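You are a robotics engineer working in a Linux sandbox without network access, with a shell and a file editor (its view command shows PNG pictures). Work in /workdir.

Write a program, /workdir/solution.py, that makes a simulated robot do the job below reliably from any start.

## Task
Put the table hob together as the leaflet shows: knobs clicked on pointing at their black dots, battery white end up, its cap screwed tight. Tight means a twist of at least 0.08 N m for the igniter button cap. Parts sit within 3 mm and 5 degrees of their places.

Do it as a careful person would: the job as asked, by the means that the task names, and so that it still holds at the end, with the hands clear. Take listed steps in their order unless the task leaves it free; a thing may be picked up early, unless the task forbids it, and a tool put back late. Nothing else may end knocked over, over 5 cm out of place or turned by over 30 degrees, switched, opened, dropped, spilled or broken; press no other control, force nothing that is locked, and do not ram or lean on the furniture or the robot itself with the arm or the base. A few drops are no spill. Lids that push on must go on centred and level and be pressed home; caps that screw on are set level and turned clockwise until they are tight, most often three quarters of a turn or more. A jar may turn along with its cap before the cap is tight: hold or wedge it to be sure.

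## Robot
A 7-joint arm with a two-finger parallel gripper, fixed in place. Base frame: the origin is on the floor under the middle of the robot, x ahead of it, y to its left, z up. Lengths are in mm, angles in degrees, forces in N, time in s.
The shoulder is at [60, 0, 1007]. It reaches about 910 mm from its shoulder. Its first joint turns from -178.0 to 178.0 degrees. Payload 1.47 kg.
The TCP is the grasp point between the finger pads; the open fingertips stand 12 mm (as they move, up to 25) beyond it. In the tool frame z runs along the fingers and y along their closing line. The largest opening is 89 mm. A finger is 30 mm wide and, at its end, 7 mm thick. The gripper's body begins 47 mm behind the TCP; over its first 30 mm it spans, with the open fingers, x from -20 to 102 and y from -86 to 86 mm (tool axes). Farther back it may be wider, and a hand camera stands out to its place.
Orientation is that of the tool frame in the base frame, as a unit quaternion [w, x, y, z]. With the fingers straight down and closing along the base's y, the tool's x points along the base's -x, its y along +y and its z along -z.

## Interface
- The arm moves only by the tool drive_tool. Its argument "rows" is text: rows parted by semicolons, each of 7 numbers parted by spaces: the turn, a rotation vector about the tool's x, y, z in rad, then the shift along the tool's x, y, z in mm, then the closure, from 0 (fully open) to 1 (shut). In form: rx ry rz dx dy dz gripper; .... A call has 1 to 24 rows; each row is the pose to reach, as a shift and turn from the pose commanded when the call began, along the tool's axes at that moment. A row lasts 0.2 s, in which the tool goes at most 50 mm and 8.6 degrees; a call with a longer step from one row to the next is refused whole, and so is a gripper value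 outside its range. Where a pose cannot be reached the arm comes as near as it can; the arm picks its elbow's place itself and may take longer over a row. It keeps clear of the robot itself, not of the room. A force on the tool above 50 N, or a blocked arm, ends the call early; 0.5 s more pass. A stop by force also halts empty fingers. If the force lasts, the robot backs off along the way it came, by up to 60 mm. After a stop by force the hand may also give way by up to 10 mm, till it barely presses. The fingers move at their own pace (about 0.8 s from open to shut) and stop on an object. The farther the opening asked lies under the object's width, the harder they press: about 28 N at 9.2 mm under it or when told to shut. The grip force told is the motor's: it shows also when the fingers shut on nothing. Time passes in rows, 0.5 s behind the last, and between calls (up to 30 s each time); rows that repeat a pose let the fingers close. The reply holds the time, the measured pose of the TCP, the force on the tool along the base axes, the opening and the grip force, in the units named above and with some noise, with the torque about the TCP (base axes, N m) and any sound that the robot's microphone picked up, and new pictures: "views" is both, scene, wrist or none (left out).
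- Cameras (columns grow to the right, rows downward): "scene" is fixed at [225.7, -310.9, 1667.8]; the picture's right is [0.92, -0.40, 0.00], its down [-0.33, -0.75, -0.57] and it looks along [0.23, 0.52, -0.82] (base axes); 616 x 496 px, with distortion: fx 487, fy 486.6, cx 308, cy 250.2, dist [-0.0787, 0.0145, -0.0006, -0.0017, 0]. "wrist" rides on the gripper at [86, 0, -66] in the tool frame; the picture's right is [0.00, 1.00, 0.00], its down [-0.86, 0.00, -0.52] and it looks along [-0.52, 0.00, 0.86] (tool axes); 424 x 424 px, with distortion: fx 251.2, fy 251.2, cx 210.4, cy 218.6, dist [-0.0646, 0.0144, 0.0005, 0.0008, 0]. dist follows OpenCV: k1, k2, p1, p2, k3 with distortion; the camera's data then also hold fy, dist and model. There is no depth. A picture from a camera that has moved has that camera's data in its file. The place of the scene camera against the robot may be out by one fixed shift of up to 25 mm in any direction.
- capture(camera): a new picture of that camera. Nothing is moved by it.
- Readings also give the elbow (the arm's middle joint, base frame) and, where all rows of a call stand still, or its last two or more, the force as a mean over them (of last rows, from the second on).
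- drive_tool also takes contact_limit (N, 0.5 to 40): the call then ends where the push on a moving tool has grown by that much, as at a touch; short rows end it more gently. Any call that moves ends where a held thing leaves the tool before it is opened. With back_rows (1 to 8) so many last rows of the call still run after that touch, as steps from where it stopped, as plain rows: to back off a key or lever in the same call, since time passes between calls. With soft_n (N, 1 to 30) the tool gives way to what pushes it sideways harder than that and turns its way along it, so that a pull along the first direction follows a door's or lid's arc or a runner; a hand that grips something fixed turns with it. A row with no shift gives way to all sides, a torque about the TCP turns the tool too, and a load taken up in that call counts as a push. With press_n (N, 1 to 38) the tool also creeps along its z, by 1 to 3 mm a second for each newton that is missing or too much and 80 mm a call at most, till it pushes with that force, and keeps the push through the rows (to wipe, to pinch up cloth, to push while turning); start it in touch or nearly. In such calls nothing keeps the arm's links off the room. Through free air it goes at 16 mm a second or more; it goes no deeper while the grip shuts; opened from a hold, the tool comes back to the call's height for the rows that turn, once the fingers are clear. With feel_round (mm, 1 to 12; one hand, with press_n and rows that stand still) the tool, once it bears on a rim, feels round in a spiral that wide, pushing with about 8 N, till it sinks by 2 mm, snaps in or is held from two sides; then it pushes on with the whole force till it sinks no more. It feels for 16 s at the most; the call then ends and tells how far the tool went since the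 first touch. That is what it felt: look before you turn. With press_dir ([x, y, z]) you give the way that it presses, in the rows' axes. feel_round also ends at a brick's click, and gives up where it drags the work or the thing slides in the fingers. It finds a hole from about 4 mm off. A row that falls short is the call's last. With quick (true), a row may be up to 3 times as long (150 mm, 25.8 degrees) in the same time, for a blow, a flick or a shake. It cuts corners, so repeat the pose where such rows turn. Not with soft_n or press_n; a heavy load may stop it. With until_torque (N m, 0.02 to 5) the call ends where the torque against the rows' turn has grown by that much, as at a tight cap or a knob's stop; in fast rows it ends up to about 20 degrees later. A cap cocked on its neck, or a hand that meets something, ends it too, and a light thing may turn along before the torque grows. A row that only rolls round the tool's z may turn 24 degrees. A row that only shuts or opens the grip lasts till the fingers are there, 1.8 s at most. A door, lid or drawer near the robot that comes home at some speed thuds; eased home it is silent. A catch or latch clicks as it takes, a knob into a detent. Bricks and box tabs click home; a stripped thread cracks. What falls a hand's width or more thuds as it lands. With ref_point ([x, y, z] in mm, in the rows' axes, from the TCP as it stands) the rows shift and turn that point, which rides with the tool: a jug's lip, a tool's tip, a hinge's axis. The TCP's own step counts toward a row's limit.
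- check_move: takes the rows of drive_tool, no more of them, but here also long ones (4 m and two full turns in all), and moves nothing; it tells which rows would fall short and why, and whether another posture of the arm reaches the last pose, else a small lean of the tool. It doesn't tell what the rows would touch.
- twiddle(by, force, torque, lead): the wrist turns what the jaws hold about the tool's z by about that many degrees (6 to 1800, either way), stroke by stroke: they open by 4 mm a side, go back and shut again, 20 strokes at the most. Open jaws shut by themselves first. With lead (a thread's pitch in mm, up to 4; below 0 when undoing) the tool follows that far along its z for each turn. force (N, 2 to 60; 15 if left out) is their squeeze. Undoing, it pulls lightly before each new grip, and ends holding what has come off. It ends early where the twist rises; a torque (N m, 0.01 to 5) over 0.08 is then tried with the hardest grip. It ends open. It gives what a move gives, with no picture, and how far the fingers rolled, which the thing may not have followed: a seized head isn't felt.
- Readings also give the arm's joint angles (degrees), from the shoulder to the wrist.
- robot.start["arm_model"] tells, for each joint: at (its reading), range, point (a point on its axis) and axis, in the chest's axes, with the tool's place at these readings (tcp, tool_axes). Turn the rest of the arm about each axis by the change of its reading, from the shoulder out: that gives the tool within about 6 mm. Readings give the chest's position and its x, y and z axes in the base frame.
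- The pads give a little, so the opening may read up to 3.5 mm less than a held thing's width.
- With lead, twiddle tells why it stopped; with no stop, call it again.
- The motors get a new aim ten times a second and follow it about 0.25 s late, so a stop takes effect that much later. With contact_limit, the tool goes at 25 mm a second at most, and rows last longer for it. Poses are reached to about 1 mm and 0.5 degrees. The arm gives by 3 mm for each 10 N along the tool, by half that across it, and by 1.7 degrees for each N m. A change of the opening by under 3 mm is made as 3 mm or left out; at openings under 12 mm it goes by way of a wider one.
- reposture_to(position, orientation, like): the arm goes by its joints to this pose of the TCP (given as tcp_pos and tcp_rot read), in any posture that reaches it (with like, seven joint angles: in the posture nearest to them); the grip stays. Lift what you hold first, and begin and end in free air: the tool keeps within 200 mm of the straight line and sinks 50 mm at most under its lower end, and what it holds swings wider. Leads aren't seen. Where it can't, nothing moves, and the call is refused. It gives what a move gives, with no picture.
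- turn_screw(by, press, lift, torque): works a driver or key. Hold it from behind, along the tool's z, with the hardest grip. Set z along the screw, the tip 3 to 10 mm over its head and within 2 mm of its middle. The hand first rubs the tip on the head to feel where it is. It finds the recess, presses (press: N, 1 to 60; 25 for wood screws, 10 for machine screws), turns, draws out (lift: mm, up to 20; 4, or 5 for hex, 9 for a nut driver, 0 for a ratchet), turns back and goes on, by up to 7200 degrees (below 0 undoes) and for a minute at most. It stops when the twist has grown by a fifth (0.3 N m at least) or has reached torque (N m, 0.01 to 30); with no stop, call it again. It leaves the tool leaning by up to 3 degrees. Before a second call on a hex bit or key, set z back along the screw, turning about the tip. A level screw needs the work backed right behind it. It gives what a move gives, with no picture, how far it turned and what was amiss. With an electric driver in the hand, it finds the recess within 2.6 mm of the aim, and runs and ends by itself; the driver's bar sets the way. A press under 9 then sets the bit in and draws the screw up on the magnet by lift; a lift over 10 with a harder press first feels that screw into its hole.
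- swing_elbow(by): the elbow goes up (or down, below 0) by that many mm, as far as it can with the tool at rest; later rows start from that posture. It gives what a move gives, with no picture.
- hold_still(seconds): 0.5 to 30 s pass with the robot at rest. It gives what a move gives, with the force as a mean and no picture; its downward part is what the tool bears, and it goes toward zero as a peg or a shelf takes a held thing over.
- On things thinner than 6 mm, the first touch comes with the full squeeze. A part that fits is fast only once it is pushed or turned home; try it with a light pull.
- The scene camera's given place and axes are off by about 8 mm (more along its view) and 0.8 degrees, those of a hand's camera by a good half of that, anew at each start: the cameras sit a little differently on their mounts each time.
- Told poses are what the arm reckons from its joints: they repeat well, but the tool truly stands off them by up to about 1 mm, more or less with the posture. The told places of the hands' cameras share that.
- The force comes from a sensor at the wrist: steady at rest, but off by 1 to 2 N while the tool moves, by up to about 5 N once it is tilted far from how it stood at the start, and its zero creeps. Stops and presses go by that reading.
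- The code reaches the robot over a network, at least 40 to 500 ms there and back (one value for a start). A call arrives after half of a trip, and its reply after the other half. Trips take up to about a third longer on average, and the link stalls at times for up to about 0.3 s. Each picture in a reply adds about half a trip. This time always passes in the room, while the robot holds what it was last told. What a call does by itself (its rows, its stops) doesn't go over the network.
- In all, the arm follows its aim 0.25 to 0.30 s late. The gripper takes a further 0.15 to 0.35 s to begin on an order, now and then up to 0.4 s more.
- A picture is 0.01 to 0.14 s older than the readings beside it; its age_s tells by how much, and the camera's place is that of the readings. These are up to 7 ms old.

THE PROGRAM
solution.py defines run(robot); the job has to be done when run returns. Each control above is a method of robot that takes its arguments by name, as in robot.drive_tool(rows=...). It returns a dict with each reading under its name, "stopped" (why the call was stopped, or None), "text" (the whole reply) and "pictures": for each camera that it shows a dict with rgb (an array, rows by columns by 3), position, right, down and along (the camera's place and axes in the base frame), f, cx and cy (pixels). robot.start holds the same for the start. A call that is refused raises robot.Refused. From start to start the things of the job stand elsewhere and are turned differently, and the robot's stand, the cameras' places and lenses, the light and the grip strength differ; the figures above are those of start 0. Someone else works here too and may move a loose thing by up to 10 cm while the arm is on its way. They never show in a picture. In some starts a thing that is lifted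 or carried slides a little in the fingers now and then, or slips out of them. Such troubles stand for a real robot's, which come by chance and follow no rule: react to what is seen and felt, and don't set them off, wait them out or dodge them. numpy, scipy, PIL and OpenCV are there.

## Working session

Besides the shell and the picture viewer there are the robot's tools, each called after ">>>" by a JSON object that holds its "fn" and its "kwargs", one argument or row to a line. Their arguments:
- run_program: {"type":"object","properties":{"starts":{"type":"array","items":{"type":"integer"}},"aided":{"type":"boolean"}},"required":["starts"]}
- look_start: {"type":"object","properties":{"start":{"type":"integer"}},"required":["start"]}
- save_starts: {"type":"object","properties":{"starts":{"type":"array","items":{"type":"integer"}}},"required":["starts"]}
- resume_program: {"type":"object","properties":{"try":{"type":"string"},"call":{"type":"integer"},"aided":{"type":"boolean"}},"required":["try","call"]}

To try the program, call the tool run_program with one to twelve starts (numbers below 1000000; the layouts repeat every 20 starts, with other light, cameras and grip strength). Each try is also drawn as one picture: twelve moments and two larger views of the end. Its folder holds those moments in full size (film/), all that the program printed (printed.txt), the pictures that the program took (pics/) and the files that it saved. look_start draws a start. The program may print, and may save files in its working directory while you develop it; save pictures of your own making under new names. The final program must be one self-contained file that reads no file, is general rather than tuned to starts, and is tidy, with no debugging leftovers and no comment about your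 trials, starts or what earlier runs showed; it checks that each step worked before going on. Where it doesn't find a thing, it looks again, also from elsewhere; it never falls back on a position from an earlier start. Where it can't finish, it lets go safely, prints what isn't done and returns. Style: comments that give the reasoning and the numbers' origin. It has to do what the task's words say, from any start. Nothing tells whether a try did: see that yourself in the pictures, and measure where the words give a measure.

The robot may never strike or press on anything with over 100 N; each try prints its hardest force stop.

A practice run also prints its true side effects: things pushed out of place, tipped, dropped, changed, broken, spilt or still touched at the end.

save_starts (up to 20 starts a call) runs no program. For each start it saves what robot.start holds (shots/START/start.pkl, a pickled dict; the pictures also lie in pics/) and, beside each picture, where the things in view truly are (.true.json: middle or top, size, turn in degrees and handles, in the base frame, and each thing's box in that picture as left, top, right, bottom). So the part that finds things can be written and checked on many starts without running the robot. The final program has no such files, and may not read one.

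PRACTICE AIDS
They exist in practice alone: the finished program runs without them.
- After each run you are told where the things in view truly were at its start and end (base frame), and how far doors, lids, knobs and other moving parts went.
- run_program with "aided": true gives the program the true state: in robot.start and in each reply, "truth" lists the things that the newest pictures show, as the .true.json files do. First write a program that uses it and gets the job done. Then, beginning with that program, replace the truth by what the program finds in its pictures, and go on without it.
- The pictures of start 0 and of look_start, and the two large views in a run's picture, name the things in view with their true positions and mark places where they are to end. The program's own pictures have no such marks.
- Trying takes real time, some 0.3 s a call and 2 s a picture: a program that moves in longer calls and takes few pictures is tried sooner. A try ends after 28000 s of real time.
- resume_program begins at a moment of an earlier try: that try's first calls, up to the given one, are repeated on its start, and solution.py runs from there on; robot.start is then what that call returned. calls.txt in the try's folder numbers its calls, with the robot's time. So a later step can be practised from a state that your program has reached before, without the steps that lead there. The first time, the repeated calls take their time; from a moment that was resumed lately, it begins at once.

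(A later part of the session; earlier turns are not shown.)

```bash
cd /workdir && cat src/a_geo.py src/b_model.py src/c_view.py
```

```text
from functools import lru_cache
from itertools import islice, product

import cv2
import numpy as np
from scipy import ndimage
from scipy.spatial.transform import Rotation

# ---------------------------------------------------------------------------------------------
# Poses: 4 x 4 matrices, mm and degrees
# ---------------------------------------------------------------------------------------------

UP = np.array([0.0, 0.0, 1.0])
FINGERS_DOWN = np.diag([-1.0, 1.0, -1.0, 1.0])


def pose(position=(0, 0, 0), turn=(0, 0, 0)):
    """A pose from a position and a rotation vector in degrees."""
    result = np.eye(4)
    result[:3, :3] = Rotation.from_rotvec(turn, degrees=True).as_matrix()
    result[:3, 3] = position
    return result


def upright(x=0.0, y=0.0, z=0.0, yaw=0.0):
    return pose((x, y, z), (0, 0, yaw))


def tool_pose(position, yaw, pitch=0.0, roll=0.0):
    """Fingers down. At yaw 0 the hand camera looks along +x; pitch raises its view."""
    return (upright(*position, yaw) @ pose(turn=(0, -pitch, 0)) @ pose(turn=(roll, 0, 0))
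            @ FINGERS_DOWN)


def inverse(frame):
    return np.linalg.inv(frame)


def carry(frame, points):
    return np.asarray(points, float) @ frame[:3, :3].T + frame[:3, 3]


def shifted(frame, shift):
    return pose(shift) @ frame


def raised(frame, height):
    return shifted(frame, (0, 0, height))


def nudged(frame, step):
    """Shift a frame by step[:3] and turn it about its origin by step[3:], along the base axes."""
    result = pose(turn=step[3:]) @ frame
    result[:3, 3] = frame[:3, 3] + step[:3]
    return result


def difference(start, goal):
    """The step that nudges start onto goal."""
    turn = Rotation.from_matrix(goal[:3, :3] @ start[:3, :3].T).as_rotvec(degrees=True)
    return np.r_[goal[:3, 3] - start[:3, 3], turn]


def yaw_of(frame):
    """The turn about the vertical that is left when the frame's lean is taken out."""
    return np.degrees(np.arctan2(frame[1, 0] - frame[0, 1], frame[0, 0] + frame[1, 1]))


def tilt_of(frame):
    return np.degrees(np.arccos(np.clip(frame[2, 2], -1, 1)))


def levelled(frame):
    return upright(*frame[:3, 3], yaw_of(frame))


def wrapped(angle, period=360.0):
    return (angle + period / 2) % period - period / 2


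def apart(a, b):
    """The horizontal distance between two poses."""
    return float(np.hypot(*(a[:2, 3] - b[:2, 3])))


# ---------------------------------------------------------------------------------------------
# Shapes: edges to look for, and solids that hide things and must be kept clear of
# ---------------------------------------------------------------------------------------------

def ring(radius, z, side="all", centre=(0, 0), span=(0, 360), spacing=3.0):
    """Samples of a level circle: rows of a point, a tangent and two normals. A sample shows where
    its first normal faces the camera and its second does not.

    Shiny walls mirror their surroundings, so some circles show well on one side only: "far" is
    the half away from the camera, "near" the half towards it.
    """
    count = max(10, int(np.radians(span[1] - span[0]) * radius / spacing))
    angles = np.radians(span[0] + (span[1] - span[0]) * (np.arange(count) + 0.5) / count)
    out = np.c_[np.cos(angles), np.sin(angles), np.zeros(count)]
    normal = {"all": 0 * out + UP, "far": 0.06 * UP - out, "near": out - 0.2 * UP}[side]
    return np.c_[out * radius + (*centre, z), np.cross(UP, out), normal, 0 * out]


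def contour(points, tangent, one, other):
    """Samples of the edge between two faces, which show only where it lies on the outline."""
    return np.vstack([np.hstack(np.broadcast_arrays(points, tangent, *normals))
                      for normals in ((one, other), (other, one))])


def flanks(radius, low, high):
    """The outline of a cylinder's wall, taken as 36 flat faces."""
    out = ring(1, 0, spacing=np.radians(9.9))[:, :3]
    faces = [carry(upright(yaw=yaw), out) for yaw in (-5, 5)]
    return np.vstack([contour(out * radius + z * UP, UP, *faces) for z in np.arange(low, high, 2.5)])


def line(start, end, side="all", spacing=2.0, trim=0.8):
    """Samples of a straight edge; for "far" its face lies to the left of its direction."""
    start, end = np.array(start, float), np.array(end, float)
    length = np.linalg.norm(end - start)
    along = (end - start) / length
    count = max(2, int(length / spacing))
    points = start + np.linspace(trim, length - trim, count)[:, None] * along
    normal = {"all": UP, "far": np.cross(UP, along) + 0.06 * UP, "any": 0 * UP}[side]
    return np.c_[points, np.tile([*along, *normal, 0, 0, 0], (count, 1))]


def outline(corners, z, side="all", **options):
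    """The edges of a level polygon whose corners run anticlockwise."""
    ends = [(*corner, z) for corner in corners]
    return np.vstack([line(a, b, side, **options) for a, b in zip(ends, ends[1:] + ends[:1])])


def rectangle(x0, x1, y0, y1):
    return [(x0, y0), (x1, y0), (x1, y1), (x0, y1)]


def moved_edges(frame, edges):
    moved = (edges.reshape(-1, 3) @ frame[:3, :3].T).reshape(-1, 12)
    moved[:, :3] += frame[:3, 3]
    return moved


class Solid:
    """A box or a tube about its z axis, given by half its size and the pose of its middle."""

    def __init__(self, frame, half, bore=None):
        self.frame, self.half, self.bore = frame, np.array(half, float), bore

    def moved(self, frame):
        return Solid(frame @ self.frame, self.half, self.bore)

    def distance(self, points):
        """Signed distance from each point, negative inside."""
        local = (points - self.frame[:3, 3]) @ self.frame[:3, :3]
        if self.bore is None:
            over = np.abs(local) - self.half
        else:
            radius = np.hypot(local[..., 0], local[..., 1])
            wall = radius - self.half[0]
            if self.bore:
                wall = np.maximum(wall, self.bore - radius)
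            over = np.stack([wall, np.abs(local[..., 2]) - self.half[2]], -1)
        return np.linalg.norm(np.maximum(over, 0), axis=-1) + np.minimum(over.max(-1), 0)

    def skin(self, spacing):
        """Points on the surface."""
        axes = [np.linspace(-h, h, int(2 * h / spacing) + 2) for h in self.half]
        if self.bore is None:
            grid = np.stack(np.meshgrid(*axes), -1).reshape(-1, 3)
            points = grid[(np.abs(grid) > self.half - 1e-6).any(1)]
        else:
            points = np.vstack([ring(self.half[0], z, spacing=spacing)[:, :3] for z in axes[2]])
        return carry(self.frame, points)

    def contours(self):
        """Edge samples for the outline from any side; solids are drawn a little undersize."""
        half, edges = self.half + 0.25, []
        if self.bore is None:
            for a, b, c in (np.roll(np.eye(3), k, 0) for k in range(3)):
                along = np.arange(1 - half @ c, half @ c, 2.5)[:, None] * c
                edges += [contour(half * (i * a + j * b) + along, c, i * a, j * b)
                          for i in (-1, 1) for j in (-1, 1)]
        else:
            out, tangent = np.hsplit(ring(1, 0, spacing=2.5 / half[0])[:, :6], 2)
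            edges = [contour(half * (out + end), tangent, end, out) for end in (UP, -UP)]
            edges.append(flanks(half[0], 1 - half[2], half[2]))
        return moved_edges(self.frame, np.vstack(edges))


def box(x, y, z):
    low, high = np.sort([x, y, z]).T
    return Solid(pose((low + high) / 2), (high - low) / 2)


def tube(radius, z, bore=0.0, centre=(0, 0)):
    return Solid(pose((*centre, sum(z) / 2)), (radius, radius, (z[1] - z[0]) / 2), bore)


def moved_solids(frame, solids):
    return [solid.moved(frame) for solid in solids]


def nearby(solids, points, margin):
    """Those solids that can come within the margin of the points."""
    middle = (points.min(0) + points.max(0)) / 2
    reach = np.linalg.norm(points - middle, axis=1).max() + margin
    return [solid for solid in solids if solid.distance(middle) < reach]


def clearance(points, solids, enough=15.0):
    """The least distance from the points to the solids; more than enough is not worked out."""
    return min([enough] + [s.distance(points).min() for s in nearby(solids, points, enough)])


# ---------------------------------------------------------------------------------------------
# The kit. Sizes were measured by fitting these edges to hand camera pictures from many sides.
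# ---------------------------------------------------------------------------------------------

# The hob's frame lies on the table under its middle: x to the cook's right, y to the back.
HOB_HALF = (175.0, 115.0)
HOB_TOP = 62.5
BURNER_TOP = 76.0
PIN_TOP = 87.5
STEM_TOP = 78.0
WELL_TOP = 75.0
LARGE, SMALL = (-90.0, 25.0), (90.0, 25.0)
STEMS = ((-38.0, -80.0), (38.0, -80.0))
WELL = (138.0, -80.0)


def hob_shape():
    """The hob's edges and solids; the dots and flame marks fix which way round it stands."""
    edges = [ring(10.4, 74.5, "far", WELL, spacing=2), ring(8.0, 73.6, "near", WELL, spacing=2)]
    solids = [box((-HOB_HALF[0], HOB_HALF[0]), (-HOB_HALF[1], HOB_HALF[1]), (0, HOB_TOP)),
              tube(10.5, (HOB_TOP, WELL_TOP), 7.5, WELL)]
    for (x, y), radius in ((LARGE, 33.85), (SMALL, 26.75)):
        edges += [ring(radius, 75.9, "all", (x, y)), ring(13.0, 76.4, "near", (x, y))]
        solids += [tube(radius, (HOB_TOP, BURNER_TOP), 12, (x, y)),
                   tube(2.5, (BURNER_TOP, PIN_TOP), 0, (x, y - radius + 3.8))]
    for x, y in STEMS:
        edges += [ring(4.45, 62.6, "all", (x, y + 26.3), spacing=1.5),
                  ring(5.85, 63.7, "near", (x, y), spacing=2)]
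        for dx, dy, half_width, half_height in ((-26.1, 2.0, 3.55, 5.75), (-16.1, -22.2, 2.35, 4)):
            corners = np.array([(-1, -1), (1, -1), (0, 1)]) * (half_width, half_height)
            edges.append(outline(corners + (x + dx, y + dy), 62.6, trim=1.5))
        solids.append(tube(3.0, (HOB_TOP, STEM_TOP), 0, (x, y)))
    return np.vstack(edges), solids


HOB_EDGES, HOB_SOLIDS = hob_shape()
PLAIN, DARK, RED, BLUE = range(4)


class Kind:
    """One sort of part. Its frame is at the middle of its foot, z up.

    period: the turn after which it looks the same again, 0 for a round part.
    marks: those edges that show its turn.
    colour: that of the whole part or, with painted, of that solid alone.
    falls: the tilt and the spin of each way in which it can lie when it has toppled.
    """

    def __init__(self, name, radius, height, colour, edges, solids, marks=(), period=0,
                 painted=None, falls=((179.9, 0),)):
        self.name, self.radius, self.height, self.period = name, radius, height, period
        self.colour, self.painted, self.falls = colour, painted, falls
        self.edges = np.vstack([*edges, *marks])
        self.is_mark = np.arange(len(self.edges)) >= sum(map(len, edges))
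        self.solids = solids
        self.contours = np.vstack([solid.contours() for solid in solids])
        self.skin = np.vstack([solid.skin(8) for solid in solids])

    def edges_at(self, frame):
        return self.contours if toppled(frame) else self.edges

    def at_rest(self, tilt, spin=0):
        """Its pose when it leans about x, with its middle over the origin, on level ground."""
        frame = pose(turn=(tilt, 0, 0)) @ upright(z=-self.height / 2, yaw=spin)
        return raised(frame, -carry(frame, self.skin)[:, 2].min())


def toppled(frame):
    return tilt_of(frame) > 60


def head_kind(name, radius):
    """A stub, a flange with a notch at -y for the burner's pin, and a slotted crown."""
    crown = radius - 10.3
    edges = [ring(radius, 13.3, span=(-78, 258)), ring(crown, 26.0),
             ring(crown - 4.7, 26.0, "near"), ring(6.8, 13.3)]
    # Through the notch one sees its near wall's top edge and its far wall's bottom edge.
    notch = []
    for side in (-1, 1):
        ends = [(3.7 * side, 8.5 - radius), (3.7 * side, 0.5 - radius)][::side]
        notch += [line((*ends[0], 13.3), (*ends[1], 13.3), "far", spacing=1),
                  line((*ends[1], 10.3), (*ends[0], 10.3), "far", spacing=1)]
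    solids = [tube(11, (0, 10), 7), tube(radius, (10, 11.8), 7),
              tube(crown, (13, 26), crown - 5.7)]
    return Kind(name, radius, 26, PLAIN, edges, solids, notch, 360)


def cap_kind(name, radius):
    """A plain disc on a spigot that goes into the head's crown."""
    edges = [ring(radius, 7.2, "near", spacing=2), ring(radius, 11.0, "far", spacing=2)]
    return Kind(name, radius, 13, DARK, edges,
                [tube(radius - 10, (0, 7)), tube(radius - 0.5, (7.5, 12))])


def support_kind():
    """A ring with four legs on the diagonals, each carrying an arm that points inward."""
    edges, arms, solids = [], [], [tube(71, (0, 6), 65)]
    for angle in (45, 135, 225, 315):
        span, turn = (angle + 8, angle + 82), upright(yaw=angle)
        edges += [ring(71.0, 6.0, "far", span=span, spacing=4),
                  ring(71.0, 1.5, "near", span=span, spacing=4),
                  ring(65.15, 6.0, "near", span=span, spacing=4),
                  ring(65.15, 1.5, "far", span=span, spacing=4)]
        arms.append(moved_edges(turn, outline(rectangle(27.9, 70.2, -3.15, 3.15), 53.6, "far",
                                              spacing=3, trim=1.5)))
        solids += [box((28, 70), (-3, 3), (43, 54)).moved(turn),
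                   box((63, 71), (-3, 3), (0, 54)).moved(turn)]
    return Kind("pan support", 71, 54, DARK, edges, solids, arms, 90)


DISH = Kind("drip dish", 64, 15, PLAIN,
            [ring(34.9, 2.3), ring(63.15, 15.0, "far", spacing=4),
             ring(59.2, 2.0, "far", spacing=5)],
            [tube(61, (0, 2), 35), tube(63.5, (0, 15), 60)])
LARGE_HEAD, SMALL_HEAD = head_kind("large burner head", 36), head_kind("small burner head", 29)
LARGE_CAP, SMALL_CAP = cap_kind("large burner cap", 29), cap_kind("small burner cap", 22)
SUPPORT = support_kind()
# A disc with a bar across it; the white stripe on the bar points along +y.
KNOB = Kind("knob", 19, 23, DARK, [ring(19.0, 1.5, "near", spacing=2)],
            [tube(18.8, (0, 7)), box((-7, 7), (-17.6, 17.6), (7, 22))],
            [outline(rectangle(-7.3, 7.3, -17.85, 17.85), 21.7, "far"),
             outline(rectangle(-1.8, 1.8, 2.95, 17.2), 23.4, spacing=1.2)], 360,
            falls=((128, 90), (94, 0), (179.9, 0)))
# Blue up to 36 mm, white above.
BATTERY = Kind("battery", 7, 50, BLUE,
               [ring(7.1, 48.8, "far", spacing=1.2), ring(7.1, 36.2, "near", spacing=1.2),
                ring(7.1, 0.9, "near", spacing=1.2), flanks(7.1, 3, 47)],
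               [tube(6.9, (0, 49))], painted=tube(7, (0, 33)), falls=((90, 0),))
IGNITER = Kind("igniter button cap", 15, 32, RED,
               [ring(15.0, 25.9, "far", spacing=2), ring(10.1, 30.1, "far", spacing=1.5),
                ring(14.6, 0.7, "near", spacing=2), flanks(15.0, 3, 25)],
               [tube(14.8, (0, 27)), tube(10, (27, 31))], painted=tube(10, (28, 34)),
               falls=((90, 0), (179.9, 0)))

# ---------------------------------------------------------------------------------------------
# The hand, in the tool frame
# ---------------------------------------------------------------------------------------------

FULL_OPENING = 88.8
# Where the readings put the hand camera. Its true place is measured anew at each start.
CAMERA_TILT = 31.15
CAMERA = pose((86.45, 0, -66.6), (0, -CAMERA_TILT, 0)) @ upright(yaw=90)


def tip_reach(opening):
    """How far the fingertips stand beyond the TCP: a 53 mm link's arc, fitted to touches."""
    return 25.1 - 53 + np.sqrt(53 ** 2 - ((opening - 19) / 2) ** 2)


def hand_solids(opening):
    """Fingers, knuckles, links, body and camera, as measured in pictures of the hand."""
    pad, tip = opening / 2, tip_reach(opening)
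    link = 54 + 0.37 * opening
    solids = []
    for side in (-1, 1):
        solids += [box((-15, 15), (side * pad, side * (pad + 7.5)), (tip - 17, tip)),
                   box((-15, 15), (side * pad, side * (pad + 13.5)), (tip - 39, tip - 17)),
                   box((-17, 17), (side * pad, side * (pad + 20)), (tip - 50, tip - 39)),
                   box((-16, 16), (side * pad, side * (pad + 34)), (tip - 58, tip - 50)),
                   box((-12, 12), (side * pad, side * link), (-90, tip - 56))]
    return solids + [box((-24, 24), (-54, 54), (-85, -46)), box((-38, 38), (-54, 54), (-170, -85)),
                     box((-59, -30), (-21, 21), (-128, -68)), box((38, 76), (-6, 6), (-130, -85)),
                     box((72, 112), (-18, 18), (-108, -52)), tube(42, (-290, -170))]


@lru_cache(maxsize=64)
def hand_points(opening):
    solids = hand_solids(opening)
    return np.vstack([solid.skin(7.5 if solid.frame[2, 3] > -30 else 16) for solid in solids])


def finger_edges():
    """The outline of the fully open fingertips as the hand camera sees it."""
    edges = []
    for side in (-1, 1):
        pad, back = side * FULL_OPENING / 2, side * 52.05
        edges += [line((15, back, -4), (15, back, 9), "any"),
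                  line((15, side * 46, 10.55), (15, side * 51, 10.55), "any", spacing=1),
                  line((-11, pad, 10.55), (11, pad, 10.55), "any"),
                  line((-14.55, pad, -22), (-14.55, pad, 8), "any")]
    return np.vstack(edges)


FINGER_EDGES = finger_edges()


# ---------------------------------------------------------------------------------------------
# Pictures and edge fitting
# ---------------------------------------------------------------------------------------------

def sample(image, pixels, border=0.0):
    """Interpolated image values at an array of pixel positions with at least two axes."""
    grid = pixels.reshape(-1, pixels.shape[-2], 2).astype(np.float32)
    values = cv2.remap(image, grid, None, cv2.INTER_LINEAR, borderValue=border)
    return values.reshape(pixels.shape[:-1] + image.shape[2:])


class View:
    """One picture with its camera; mount is the camera's true pose against the told one."""

    def __init__(self, picture, mount, opening=None):
        self.rgb = cv2.GaussianBlur(picture["rgb"].astype(np.float32), (0, 0), 0.6)
        self.focal = np.array([picture["f"], picture.get("fy", picture["f"])])
        self.centre = np.array([picture["cx"], picture["cy"]])
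        self.dist = np.array(picture.get("dist", np.zeros(5)), float)
        self.told = pose(picture["position"])
        axes = np.array([picture["right"], picture["down"], picture["along"]]).T
        self.told[:3, :3] = Rotation.from_matrix(axes).as_matrix()
        self.camera = self.told @ mount
        self.tool = self.told @ inverse(CAMERA)
        self.mask = self.unmasked(opening)
        # Twice the resolution keeps linear interpolation from pulling edges to pixel centres.
        self.fine = cv2.resize(self.rgb, None, fx=2, fy=2, interpolation=cv2.INTER_CUBIC)
        across, down = (cv2.Sobel(self.rgb, -1, *order) / 8 for order in ((1, 0), (0, 1)))
        self.slopes = np.dstack([(a * b).sum(2) for a, b in
                                 ((across, across), (across, down), (down, down))])
        # Most pixels lie on plain surfaces, so the median slope is the grain's.
        self.grain = max(1.0, np.sqrt(np.median(self.slopes[..., 0] + self.slopes[..., 2])))

    def project(self, points, camera=None):
        camera = self.camera if camera is None else camera
        local = (points - camera[:3, 3]) @ camera[:3, :3]
        depth = np.maximum(local[..., 2], 1e-3)
        x, y = local[..., 0] / depth, local[..., 1] / depth
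        k1, k2, p1, p2, k3 = self.dist
        square = np.minimum(x * x + y * y, 3.0)
        gain = 1 + square * (k1 + square * (k2 + square * k3))
        bent = np.stack([x * gain + 2 * p1 * x * y + p2 * (square + 2 * x * x),
                         y * gain + p1 * (square + 2 * y * y) + 2 * p2 * x * y], -1)
        return bent * self.focal + self.centre

    def on_level(self, pixels, z):
        """Where the rays through these pixels meet the level z."""
        plain = (np.reshape(pixels, (-1, 1, 2)) - self.centre) / self.focal
        plain = cv2.undistortPoints(plain, np.eye(3), self.dist).reshape(-1, 2)
        rays = np.c_[plain, np.ones(len(plain))] @ self.camera[:3, :3].T
        return self.camera[:3, 3] + rays * ((z - self.camera[2, 3]) / rays[:, 2:])

    def unmasked(self, opening):
        """1 for the pixels that the hand does not cover."""
        mask = np.ones(self.rgb.shape[:2], np.uint8)
        for solid in [] if opening is None else hand_solids(opening)[:11]:
            corners = self.project(carry(self.tool, solid.skin(20)))
            hull = cv2.convexHull(np.clip(corners, -2000, 2000).astype(np.int32))
            cv2.fillConvexPoly(mask, hull, 0)
        return cv2.erode(mask, np.ones((5, 5), np.uint8), borderValue=0).astype(np.float32)

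    def visible(self, edges, solids=()):
        """Which edge samples face the camera with neither the hand nor a solid in the way."""
        points = edges[:, :3]
        towards = self.camera[:3, 3] - points
        towards /= np.linalg.norm(towards, axis=1)[:, None]
        seen = ((towards * edges[:, 6:9]).sum(1) >= 0) & ((towards * edges[:, 9:]).sum(1) <= 0)
        seen &= sample(self.mask, self.project(points)[None])[0] > 0.5
        if seen.any() and solids:
            rays = points[seen, None] + towards[seen, None] * np.arange(3, 85, 2.5)[:, None]
            free = np.ones(len(rays), bool)
            for solid in nearby(solids, rays.reshape(-1, 3), 1):
                free &= solid.distance(rays).min(1) > 0.2
            seen[seen] = free
        return seen

    def trace(self, edges):
        """The pixels of edge samples and the unit normals across them."""
        pixels = self.project(edges[..., :3])
        along = self.project(edges[..., :3] + 0.1 * edges[..., 3:6]) - pixels
        along /= np.linalg.norm(along, axis=-1, keepdims=True) + 1e-9
        return pixels, along[..., ::-1] * (-1, 1)

    def contrast(self, pixels, normals):
        """From 0 to 1: how clearly an edge runs through each pixel across its normal."""
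        xx, xy, yy = np.moveaxis(sample(self.slopes, pixels), -1, 0)
        nx, ny = normals[..., 0], normals[..., 1]
        across = xx * nx * nx + 2 * xy * nx * ny + yy * ny * ny
        across = np.maximum(2 * across - xx - yy, 0)
        return np.tanh(np.sqrt(across) / (4 + 3 * self.grain))

    def find_edges(self, pixels, normals, reach):
        """The clearest near edge within reach along each normal: its pixel and a weight."""
        offsets = np.arange(-reach - 1, reach + 1.01, 0.25)
        lines = pixels[:, None] + offsets[:, None] * normals[:, None]
        along = normals[:, None, ::-1] * (-0.7, 0.7)
        profile = sum(sample(self.fine, 2 * (lines + k * along) + 0.5) for k in (-1, 0, 1)) / 3
        slope = np.linalg.norm(profile[:, 4:] - profile[:, :-4], axis=2)
        before, here, after = slope[:, :-2], slope[:, 1:-1], slope[:, 2:]
        offsets = offsets[3:-3]
        merit = here * (here > before) * (here >= after) * np.exp(-0.8 * (offsets / reach) ** 2)
        best = np.arange(len(pixels)), merit.argmax(1)
        bend = np.minimum(before[best] - 2 * here[best] + after[best], -1e-6)
        found = offsets[best[1]] + np.clip(0.125 * (before[best] - after[best]) / bend, -0.2, 0.2)
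        weight = np.clip((here[best] - 2 * self.grain) / 8, 0, 1) * (merit[best] > 0)
        return pixels + normals * found[:, None], weight


def solve(misfit, spread, start, tolerance):
    """Gauss-Newton steps on pixel misfits, with Cauchy weights against stray edges.

    spread is each unknown's expected distance from zero; an unknown with spread 0 stays fixed.
    """
    value, free = np.array(start, float), np.flatnonzero(spread)
    pull = np.diag(1 / np.asarray(spread, float)[free] ** 2)
    for _ in range(3):
        errors = misfit(value)
        slopes = np.array([misfit(value + 0.01 * np.eye(len(value))[k]) - errors for k in free])
        slopes /= 0.01
        weighted = slopes / (1 + (errors / tolerance) ** 2)
        value[free] -= np.linalg.solve(weighted @ slopes.T + pull,
                                       weighted @ errors + pull @ value[free])
    return value


def fit(views, edges, guess, spread, own=(), others=(), reaches=(4, 2.5, 1.5), start=None):
    """Lay a shape's edges on the pictures. Returns its pose and the share of edges found.

    spread says how far it may lie from the guess, along and about the base axes. own and others
    are the solids that may hide edges, in the shape's frame and in the base frame.
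    """
    step = np.zeros(6) if start is None else difference(guess, start)
    frame = nudged(guess, step)
    solids = [*moved_solids(frame, own), *others]
    seen = [(view, edges[view.visible(moved_edges(frame, edges), solids)]) for view in views]
    seen = [(view, part) for view, part in seen if len(part)]
    if sum(len(part) for _, part in seen) < 8:
        return frame, 0.0
    for reach in reaches:
        found = []
        for view, part in seen:
            pixels, normals = view.trace(moved_edges(frame, part))
            found.append((view, part[:, :3], normals, *view.find_edges(pixels, normals, reach)))

        def misfit(trial):
            placed = nudged(guess, trial)
            return np.concatenate([weight * ((view.project(carry(placed, points)) - at) * n).sum(1)
                                   for view, points, n, at, weight in found])

        step = solve(misfit, spread, step, reach / 3)
        frame = nudged(guess, step)
    weights = np.concatenate([entry[-1] for entry in found])
    hits = (weights > 0.2) & (np.abs(misfit(step)) < 0.9 * weights)
    return frame, hits.sum() / max(len(hits), 20)


def lattice(*axes):
    return np.stack(np.meshgrid(*axes), -1).reshape(-1, len(axes))


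def level_shifts(span, step, heights=(0,)):
    offsets = np.arange(-span, span + 1e-6, step)
    return lattice(offsets, offsets, heights)


def turned(frame, turns):
    """The pose turned about the vertical."""
    return [nudged(frame, (0, 0, 0, 0, 0, turn)) for turn in turns]


def spun(frame, turns):
    """The pose turned about its own axis."""
    return [frame @ upright(yaw=turn) for turn in turns]


def search(views, edges, frames, shifts, own=(), others=()):
    """Try each of the poses with each of the shifts; returns the one whose edges show best."""
    best, best_merit = frames[0], 0.0
    for frame in frames:
        placed, solids = moved_edges(frame, edges), [*moved_solids(frame, own), *others]
        total, count = np.zeros(len(shifts)), 0
        for view in views:
            part = placed[view.visible(placed, solids)]
            if len(part):
                pixels = view.project(part[:, :3] + shifts[:, None])
                total += view.contrast(pixels, view.trace(part)[1]).sum(1)
                count += len(part)
        # The 5 keeps a pose with hardly any edge in sight from winning by luck.
        merit = total / (count + 5)
        if merit.max() > best_merit:
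            best, best_merit = shifted(frame, shifts[merit.argmax()]), merit.max()
    return best
```

```bash
cd /workdir && cat src/d_arm.py src/e_hob.py src/f_parts.py
```

```text
# ---------------------------------------------------------------------------------------------
# The arm
# ---------------------------------------------------------------------------------------------

class Trouble(Exception):
    """A step did not go as planned; the message says what was seen or felt."""


SHOULDER = np.array([60.0, 0.0, 1007.0])
# Elbow up and wrist straight: the posture from which the hand turns farthest both ways.
EASY_POSTURE = (0, 0, 0, 110, 0, 70, 0)


def bearing(frame):
    """The direction from the shoulder to a pose."""
    return np.degrees(np.arctan2(frame[1, 3] - SHOULDER[1], frame[0, 3] - SHOULDER[0]))


def heading(tool):
    return yaw_of(tool @ FINGERS_DOWN)


def wrist_angle(tool):
    """About what the last joint reads at this pose, with the elbow up."""
    return wrapped(bearing(tool) + 180 - heading(tool))


def wrist_point(tool):
    """By the arm model the wrist lies 247 mm behind the TCP and 76 mm off the tool's axis,
    towards the shoulder."""
    axis = tool[:3, 2]
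    back = tool[:3, 3] - 247 * axis
    aside = np.cross(axis, np.cross(SHOULDER - back, axis))
    return back + 76 * aside / np.linalg.norm(aside)


def stretch(tool):
    """The distance from shoulder to wrist, which the elbow lets run from about 135 to 649 mm."""
    return np.linalg.norm(wrist_point(tool) - SHOULDER)


def in_reach(tool):
    return 160 < stretch(tool) < 636 and abs(wrist_angle(tool)) < 170


def drawn_in(tool):
    """The pose itself or, beyond the arm's stretch, the first one on the way to the shoulder."""
    inward = carry(upright(yaw=bearing(tool)), (-5, 0, 0))
    for _ in range(40):
        if stretch(tool) > 636:
            tool = shifted(tool, inward)
    return tool


class Arm:
    """Absolute moves on top of the robot's relative rows."""

    def __init__(self, robot):
        self.robot = robot
        self.reading = robot.start
        self.aim = self.pose
        self.closure = 0.0
        self.mount = np.eye(4)
        self.heard = ""

    @property
    def pose(self):
        w, x, y, z = self.reading["tcp_rot"]
        return pose(self.reading["tcp_pos"],
                    Rotation.from_quat([x, y, z, w]).as_rotvec(degrees=True))

    @property
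    def opening(self):
        return self.reading["gripper_width"]

    def call(self, control, **arguments):
        """Any control that moves the arm in a way of its own."""
        self.reading = getattr(self.robot, control)(**arguments)
        self.aim = self.pose
        return self.reading

    def rows(self, poses):
        """The poses as text. Rotation vectors are kept from jumping at half a turn."""
        rows, turn = [], np.zeros(3)
        for step in inverse(self.aim) @ poses:
            short = Rotation.from_matrix(step[:3, :3]).as_rotvec()
            long = short * (1 - 2 * np.pi / max(np.linalg.norm(short), 1e-9))
            turn = min((short, long), key=lambda vector: np.linalg.norm(vector - turn))
            rows.append(" ".join(f"{value:.5f}" for value in (*turn, *step[:3, 3], self.closure)))
        return "; ".join(rows)

    def drive(self, poses, **options):
        """One call through these poses; returns why it stopped, or None."""
        self.reading = self.robot.drive_tool(rows=self.rows(poses), **options)
        self.heard += str(self.reading.get("heard", ""))
        # Rows count from the commanded pose, which is not told. The joints stick about 0.4 mm
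        # off it, so it is reckoned along and only drawn gently towards the readings.
        error = difference(poses[-1], self.pose)
        lost = self.reading["stopped"] or "press_n" in options or np.linalg.norm(error[:3]) > 2.0
        self.aim = self.pose if lost else nudged(poses[-1], 0.3 * error)
        return self.reading["stopped"]

    def path(self, goals, start, stride, swing=7.5):
        """Poses along straight lines through the goals, turning the way that the wrist allows."""
        poses, wrist = [], self.reading["joint angles"][6]
        for goal in goals:
            if poses and np.allclose(start, goal):
                continue
            # The wrist's reading tells which way round the short way is.
            wrist += wrapped(wrist_angle(start) - wrist)
            turn = wrapped(heading(goal) - heading(start))
            after = wrist + wrapped(bearing(goal) - bearing(start)) - turn
            if abs(turn) > 25:
                turn += 360 * round(after / 360)
            wrist += wrapped(bearing(goal) - bearing(start)) - turn
            lean = difference(nudged(start, (0, 0, 0, 0, 0, turn)), goal)
            lean[3:] = upright(yaw=-turn)[:3, :3] @ lean[3:]
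            size = max(np.linalg.norm(lean[:3]) / stride,
                       (abs(turn + lean[5]) ** 2 + lean[3:5] @ lean[3:5]) ** 0.5 / swing)
            # Long moves start and end with two shorter rows, so that held things are not jerked.
            paces = [1.0] * max(1, int(np.ceil(size)))
            if size > 2.5:
                paces = [0.3, 0.7] + paces[2:] + [0.7, 0.3]
            for share in np.cumsum(paces) / sum(paces):
                poses.append(nudged(nudged(start, share * lean), (0, 0, 0, 0, 0, share * turn)))
            start = goal
        return poses

    def move(self, *goals, stride=40.0, **options):
        """Move through the goals; returns why it stopped, or None."""
        poses = self.path(goals, self.aim, stride)
        # A further call begins with the last pose of the one before, to make up what it lacked.
        for first in range(0, max(len(poses) - 1, 1), 23):
            lack = np.linalg.norm(difference(self.aim, poses[first]).reshape(2, 3), axis=1)
            if first and (lack > (15, 5)).any():
                return "the arm fell short on its way"
            stopped = self.drive(poses[first:first + 24], **options)
            if stopped:
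                return stopped
        return None

    def can_pass(self, goals):
        """Does the robot say that it can follow the way through these goals?"""
        try:
            reply = self.robot.check_move(rows=self.rows(self.path(goals, self.aim, 400, 50)[:24]))
        except self.robot.Refused:
            return False
        if "fall short" in reply["text"]: note("check", reply["text"][:150])
        return "fall short" not in reply["text"]

    def travel(self, *goals):
        """A move through free air, which has to arrive. What is left over is made up once."""
        for way in (goals, goals[-1:]):
            stopped = self.move(*way)
            error = difference(self.pose, goals[-1])
            if stopped:
                raise Trouble("it slipped out" if "left the tool" in stopped else stopped)
            if np.linalg.norm(error[:3]) < 4 and np.linalg.norm(error[3:]) < 3:
                return
            note("short", error.round(), self.reading["joint angles"])
            if np.linalg.norm(error[:3]) > 20:
                break
        raise Trouble("the arm fell short of its goal")

    def ease_posture(self, goal):
        """Go to a pose by the joints, with the elbow up."""
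        x, y, z, w = Rotation.from_matrix(goal[:3, :3]).as_quat()
        like = (bearing(goal), *EASY_POSTURE[1:6], wrist_angle(goal))
        self.call("reposture_to", position=goal[:3, 3].tolist(), orientation=[w, x, y, z],
                  like=[float(angle) for angle in like])

    def set_opening(self, opening):
        self.closure = float(np.clip(1 - opening / FULL_OPENING, 0, 1))
        self.drive([self.aim] * 2)

    def look(self):
        picture = self.robot.capture(camera="wrist")["pictures"]["wrist"]
        return View(picture, self.mount, self.opening)


# ---------------------------------------------------------------------------------------------
# Finding the hob, and the hand camera's true mounting
# ---------------------------------------------------------------------------------------------

# The usual height of a table. It only aims the first picture; the hob's size then tells the rest.
TABLE_GUESS = 740.0


def enamel_patch(view):
    """The outline, in pixels, of the largest patch of the hob's blue-green, or None."""
    red, green, blue = np.moveaxis(view.rgb, -1, 0)
    # Its green exceeds its red by 8 to 20 % of their sum; white and grey things stay under 4 %.
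    teal = ((green - red) / (green + red + 20) > 0.05) & (blue > 0.8 * green) & (blue < 1.25 * green)
    teal = cv2.morphologyEx(teal.astype(np.uint8), cv2.MORPH_OPEN, np.ones((3, 3), np.uint8))
    patches = cv2.findContours(teal, cv2.RETR_EXTERNAL, cv2.CHAIN_APPROX_NONE)[0]
    patch = max(patches, key=cv2.contourArea, default=None)
    return None if patch is None or cv2.contourArea(patch) < 1200 else patch[:, 0].astype(float)


def rough_hob(view, table):
    """The hob's pose from its colour alone, taken to face the robot; None if it is not in view."""
    patch = enamel_patch(view)
    if patch is None:
        return None
    points = view.on_level(patch, table + HOB_TOP)[:, :2].astype(np.float32)
    middle, size, angle = cv2.minAreaRect(points)
    if not (200 < max(size) < 520 and 100 < min(size) < 400):
        return None
    hob = upright(*middle, table, angle + (0 if size[0] > size[1] else 90))
    facing_away = abs(wrapped(yaw_of(hob) + 90 - bearing(hob))) > 90
    return hob @ upright(yaw=180 * facing_away)


def exact_hob(view, guess):
    """The hob's pose in one picture from above, either way round, and the share of edges found."""
    results = []
    for turn, height in [(t, h) for t in (0, 180) for h in (0, -12, 12, -24, 24, -40, 40)]:
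        frame = rough_hob(view, guess[2, 3] + height)
        if frame is None:
            continue
        frames = turned(frame, (turn - 2, turn, turn + 2))
        frame = search([view], HOB_EDGES[::2], frames, level_shifts(16, 2))
        results.append(fit([view], HOB_EDGES, frame, (20, 20, 20, 0, 0, 5), HOB_SOLIDS))
        if results[-1][1] > 0.7:
            break
    return max(results, key=lambda result: result[1], default=(guess, 0.0))


def calibrate(views, hob, mount):
    """The hob's pose and the camera's mounting that explain all these views together.

    The open fingertips fix the camera's place on the hand, the hob seen from several sides
    fixes its aim. Returns the hob, the mounting and the share of edges found.
    """
    # At first each picture is matched alone, since the told camera may be 20 pixels out.
    hobs, hands = [], []
    for view in views:
        view.camera = view.told @ mount
        frame = search([view], HOB_EDGES[::2], [hob], level_shifts(20, 1.5))
        hobs.append(fit([view], HOB_EDGES, frame, (10, 10, 10, 1, 1, 1), HOB_SOLIDS))
    used = [(view, frame) for view, (frame, share) in zip(views, hobs) if share > 0.5]
    if len(used) < 3:
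        return hob, mount, 0.0
    unknowns = np.r_[difference(np.eye(4), mount), np.zeros(6)]
    spread = (6, 6, 6, 0.6, 0.6, 0.6, 30, 30, 30, 0, 0, 5)
    for round_, reach in enumerate((1.5, 6, 3, 1.5)):
        found = []
        for view, own_frame in used:
            frame = nudged(hob, unknowns[6:]) if round_ else own_frame
            edges = HOB_EDGES[view.visible(moved_edges(frame, HOB_EDGES),
                                           moved_solids(frame, HOB_SOLIDS))]
            targets = [(edges, frame, min(reach, 3), None)]
            if round_:
                targets.append((FINGER_EDGES, view.tool, reach, view.tool))
            for edges, frame, far, fixed in targets:
                pixels, normals = view.trace(moved_edges(frame, edges))
                found.append((view, edges[:, :3], fixed, normals, *view.find_edges(pixels, normals, far)))

        def misfit(trial):
            correction, placed = pose(trial[:3], trial[3:6]), nudged(hob, trial[6:])
            return np.concatenate([
                weight * ((view.project(carry(placed if fixed is None else fixed, points),
                                        view.told @ correction) - at) * n).sum(1)
                for view, points, fixed, n, at, weight in found])

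        for tolerance in (10, 1) if round_ < 2 else (0.5,):
            unknowns = solve(misfit, spread, unknowns, tolerance)
        mount = pose(unknowns[:3], unknowns[3:6])
        for view in views:
            view.camera = view.told @ mount
            view.mask = view.unmasked(FULL_OPENING)
    weights = np.concatenate([entry[-1] for entry in found])
    share = np.mean((weights > 0.2) & (np.abs(misfit(unknowns)) < weights))
    return nudged(hob, unknowns[6:]), mount, float(share)


def camera_over(point, height, yaw, pitch=-CAMERA_TILT):
    """The tool pose that puts the hand camera at a height over a point, by default looking
    straight down."""
    tool = tool_pose((0, 0, 0), yaw, pitch)
    return shifted(tool, np.add(point, (0, 0, height)) - (tool @ CAMERA)[:3, 3])



# ---------------------------------------------------------------------------------------------
# Finding the loose parts
# ---------------------------------------------------------------------------------------------

def grey_gain(view, hob):
    """Channel gains that take out the colour cast; the bare burners serve as a grey card."""
    tops = np.vstack([ring(20, BURNER_TOP, centre=centre, span=(-50, 230))[:, :3]
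                      for centre in (LARGE, SMALL)])
    grey = np.median(sample(view.rgb, view.project(carry(hob, tops))[None])[0], axis=0)
    return (grey.mean() / grey).astype(np.float32)


def colours(view, gain):
    """How far each pixel is PLAIN (without colour), DARK (plain as well), RED or BLUE. Wood and
    enamel, the grounds that parts lie on, are none of these."""
    red, green, blue = np.moveaxis(view.rgb * gain, -1, 0)
    # Balanced wood has a warmth of 0.23 and a redness of 0.1, the enamel -0.1 and -0.13.
    warmth, redness = (red - blue) / (red + blue + 10), (red - green) / (red + green + 10)
    is_red, is_blue = np.interp(redness, (0.2, 0.3), (0, 1)), np.interp(-warmth, (0.2, 0.3), (0, 1))
    plain = np.interp(warmth, (0.09, 0.17), (1, 0)) * np.interp(redness, (-0.07, -0.04), (0, 1))
    # Black parts reach 0.6 of the ground's brightness where they gleam; bare metal is brighter.
    light = (red + green + blue) / np.percentile((red + green + blue)[plain < 0.5], 60)
    plain *= 1 - is_blue
    dark = plain * np.interp(light, (0.6, 0.9), (1, 0))
    return np.dstack([plain, dark, is_red, is_blue]).astype(np.float32)


class Atlas:
    """A grid of points above a floor, in the hob's frame, with the share of pictures that show
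    each colour there. A point inside a part has the part's colour from every side."""

    CELL = 3.0
    LEVELS = np.arange(1.5, 54, 5.0)

    def __init__(self, views, gain, hob, floor, x_range, y_range):
        self.hob, self.floor = hob, floor
        self.points = self.grid(np.arange(*x_range, self.CELL), np.arange(*y_range, self.CELL))
        self.points += floor * UP
        total, self.count = 0, 0
        top = carry(hob, [(*corner, HOB_TOP) for corner in
                          rectangle(-HOB_HALF[0], HOB_HALF[0], -HOB_HALF[1], HOB_HALF[1])])
        top = np.vstack([line(a, b, spacing=20)[:, :3] for a, b in zip(top, np.roll(top, 1, 0))])
        for view in views:
            mask = view.mask.copy()
            if floor < HOB_TOP:
                cv2.fillPoly(mask, [np.clip(view.project(top), -5000, 5000).astype(np.int32)], 0)
            pixels = view.project(carry(hob, self.points))
            seen = sample(mask, pixels)
            total += sample(colours(view, gain), pixels) * seen[..., None]
            self.count += seen
        self.shares = np.moveaxis(total, -1, 0).copy() / np.maximum(self.count, 1)
        self.filled = np.minimum(self.shares[[PLAIN, RED, BLUE]].sum(0), 1)
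        # The cells in which the middle of a part may lie.
        self.open = True

    def grid(self, xs, ys):
        return np.stack(np.meshgrid(self.LEVELS, ys, xs, indexing="ij")[::-1], -1)

    def average(self, values, stencil):
        """The mean of the values under a stencil, for each place of the stencil on the floor."""
        return sum(cv2.filter2D(level, -1, cut.astype(np.float32) / stencil.sum())
                   for level, cut in zip(values, stencil) if cut.any())

    def merit(self, kind, rest):
        """For each place, how well a part in this pose is filled and has bare ground around it."""
        cells = int((max(kind.radius, kind.height / 2) + 12) / self.CELL)
        offsets = np.arange(-cells, cells + 1) * self.CELL
        points = carry(inverse(rest), self.grid(offsets, offsets))
        distance = np.min([solid.distance(points) for solid in kind.solids], axis=0)
        inside = distance < 0
        around = (distance > 5) & (distance < 10) & inside.any((1, 2))[:, None, None]
        coloured = inside if kind.painted is None else kind.painted.distance(points) < 0
        body = self.average(self.filled, inside) + self.average(self.shares[kind.colour], coloured)
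        return body / 2 - self.average(self.filled, around)

    def likely_places(self, kind, rest, count):
        """The best few places for a part in this resting pose, as merits and poses."""
        yaws = range(0, 360, 20) if 5 < tilt_of(rest) < 175 else (0, 22, 45, 67)[:1 + 3 * (kind is SUPPORT)]
        rests = [upright(yaw=yaw) @ rest for yaw in yaws]
        merits = np.array([self.merit(kind, frame) for frame in rests])
        merit, which = merits.max(0), merits.argmax(0)
        peaks = np.argwhere((merit == ndimage.maximum_filter(merit, 7)) & (merit > 0.1) & self.open)
        peaks = sorted(map(tuple, peaks), key=lambda peak: -merit[peak])[:count]
        return [(merit[peak], self.hob @ pose((*self.points[0][peak][:2], self.floor))
                 @ rests[which[peak]]) for peak in peaks]

    def bare(self):
        """The cells where bare ground was seen."""
        return (self.count[1] > 0.5) & (self.filled[1] < 0.5)


def best_views(views, kind, frame, count):
    """The pictures that show the most of a part, and largest."""
    def worth(view):
        seen = sample(view.mask, view.project(carry(frame, kind.edges[::3, :3]))[None]).mean()
        return seen / np.linalg.norm(view.camera[:3, 3] - frame[:3, 3])
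    return sorted(views, key=worth, reverse=True)[:count]


def shows_turn(views, kind, frame, others):
    """Is there a picture with the part's marks in full view? Half hidden ones mislead a fit."""
    marks = moved_edges(frame, kind.edges[kind.is_mark])
    solids = [*moved_solids(frame, kind.solids), *others]
    return bool(kind.period) and any(
        view.visible(marks, solids).sum() > max(0.8 * view.visible(marks).sum(), 8) for view in views)


def find_spin(views, kind, frame, turns, others):
    """The turn about its own axis at which an upright part's marks show best."""
    if not kind.period or toppled(frame):
        return frame
    return search(views, kind.edges[kind.is_mark], spun(frame, turns), level_shifts(1, 1),
                  kind.solids, others)


def find_turn(views, kind, frame, others):
    """The same out of all turns. The slots in a head's crown have edges like its notch's, but only
    through the notch does the ground's colour show: by 0.07 in warmth or more, elsewhere 0.02."""
    turns = np.arange(0, kind.period, 4)
    if kind in (LARGE_HEAD, SMALL_HEAD):
        circle = np.array([carry(upright(yaw=turn), (0, 4 - kind.radius, 11.5)) for turn in turns])
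        circle = moved_edges(frame, np.c_[circle, np.zeros((len(turns), 9))])
        tint, count = np.zeros(len(turns)), 1
        for view in views:
            seen = view.visible(circle, [*moved_solids(frame, kind.solids), *others])
            red, _, blue = sample(view.rgb, view.project(circle[:, :3])[None])[0].T
            warmth = (red - blue) / (red + blue + 10)
            if seen.sum() > 20:
                tint, count = tint + seen * (warmth - np.median(warmth[seen])), count + seen
        tint = np.abs(ndimage.uniform_filter1d(tint / count, 3, mode="wrap"))
        if tint.max() > 0.035:
            frame, turns = frame @ upright(yaw=turns[tint.argmax()]), range(-6, 7, 2)
    return find_spin(views, kind, frame, turns, others)


def match_near(views, kind, guess, others):
    """The pose of a part that rests as guessed, to within 5 mm and a small turn, and the share
    of its edges found."""
    edges, hiding = kind.edges_at(guess), (kind.solids, others)
    turn = 3 * (60 < tilt_of(guess) < 175 or shows_turn(views, kind, guess, others))
    spread = (3, 3, 0, 0, 0, turn)
    results = [fit(views, edges, guess, spread, *hiding, (3, 2, 1.5))]
    if results[0][1] < 0.85:
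        frames = turned(guess, np.arange(-5, 6) * turn if turn else [0])
        frame = search(views, edges, frames, level_shifts(5, 1), *hiding)
        results.append(fit(views, edges, frame, spread, *hiding, (3, 2, 1.5)))
    return max(results, key=lambda result: result[1])


def match_standing(views, kind, guess, others):
    """The same for a part that stands level, with any turn."""
    frame = search(views, kind.edges[~kind.is_mark], [guess], level_shifts(4, 1), kind.solids, others)
    return match_near(views, kind, find_turn(views, kind, frame, others), others)


def match_fallen(views, kind, guess, others):
    """The same for a part that lies about as guessed, or is propped up on something."""
    hiding = (kind.solids, others)
    if toppled(guess):
        edges = kind.contours
        frame = search(views, edges, turned(guess, range(-10, 11, 5)), level_shifts(6, 1.5), *hiding)
        resting = match_near(views, kind, find_turn(views, kind, frame, others), others)
    else:
        edges, resting = kind.edges[~kind.is_mark], match_standing(views, kind, guess, others)
        leans = [nudged(guess, (0, 0, 0, *lean, 0)) for lean in lattice((-5, 0, 5), (-5, 0, 5))]
        frame = search(views, edges, leans, level_shifts(9, 1.5, range(-4, 13, 2)), *hiding)
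    frame = fit(views, edges, frame, (3, 3, 3, 3, 3, 1), *hiding)[0]
    frame = find_turn(views, kind, frame, others)
    propped = fit(views, kind.edges_at(guess), frame, (2, 2, 2, 2, 2, 1), *hiding, (3, 2, 1.5))
    # A freer fit always finds a few edges more; it counts only where it is clearly better.
    return propped if propped[1] > resting[1] + 0.1 or 5 < tilt_of(guess) < 60 else resting


def match_held(view, kind, grip, others):
    """The tool's pose on a held part, which may have slid, swung or turned between the pads since
    grip was measured, and the share of its edges found."""
    tool, hiding = view.tool, (kind.solids, others)
    guess = tool @ inverse(grip)
    # The two wide parts are held off their middle and sag; the others sit square in the pads.
    lean, turn = 2 if kind.radius > 50 else 0.4, 2 * shows_turn([view], kind, guess, others)
    frame, share = fit([view], kind.edges, guess, (1.5, 1.5, 1, lean, lean, turn), *hiding)
    pads = tool @ pose((0, 0, 18))
    slides = lattice(range(-9, 10), (-1, 0, 1), range(-6, 16)) @ tool[:3, :3].T
    for swings, margin in (((0,), 0.06), ((-4, 4, -8, 8, -13, 13, -19, 19), 0.1)):
        if share < 0.88:
            frames = [pads @ pose(turn=(0, swing, 0)) @ inverse(pads) @ guess for swing in swings]
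            slid = search([view], kind.edges, frames, slides, *hiding)
            slid = fit([view], kind.edges, slid, (3, 3, 3, lean, lean, turn), *hiding)
            frame, share = slid if slid[1] > share + margin else (frame, share)
    if turn:
        marks, spread = kind.edges[kind.is_mark], (0, 0, 0, 0, 0, 2)
        guesses = (frame, find_spin([view], kind, frame, range(-21, 22, 3), others))
        kept, twisted = (fit([view], marks, each, spread, *hiding, (2.5, 1.5)) for each in guesses)
        note("marks", round(kept[1], 2), round(twisted[1], 2), round(difference(frame, kept[0])[5], 1), round(difference(frame, twisted[0])[5], 1))
        frame = twisted[0] if twisted[1] > kept[1] + 0.2 else frame
    return inverse(frame) @ tool, share
```

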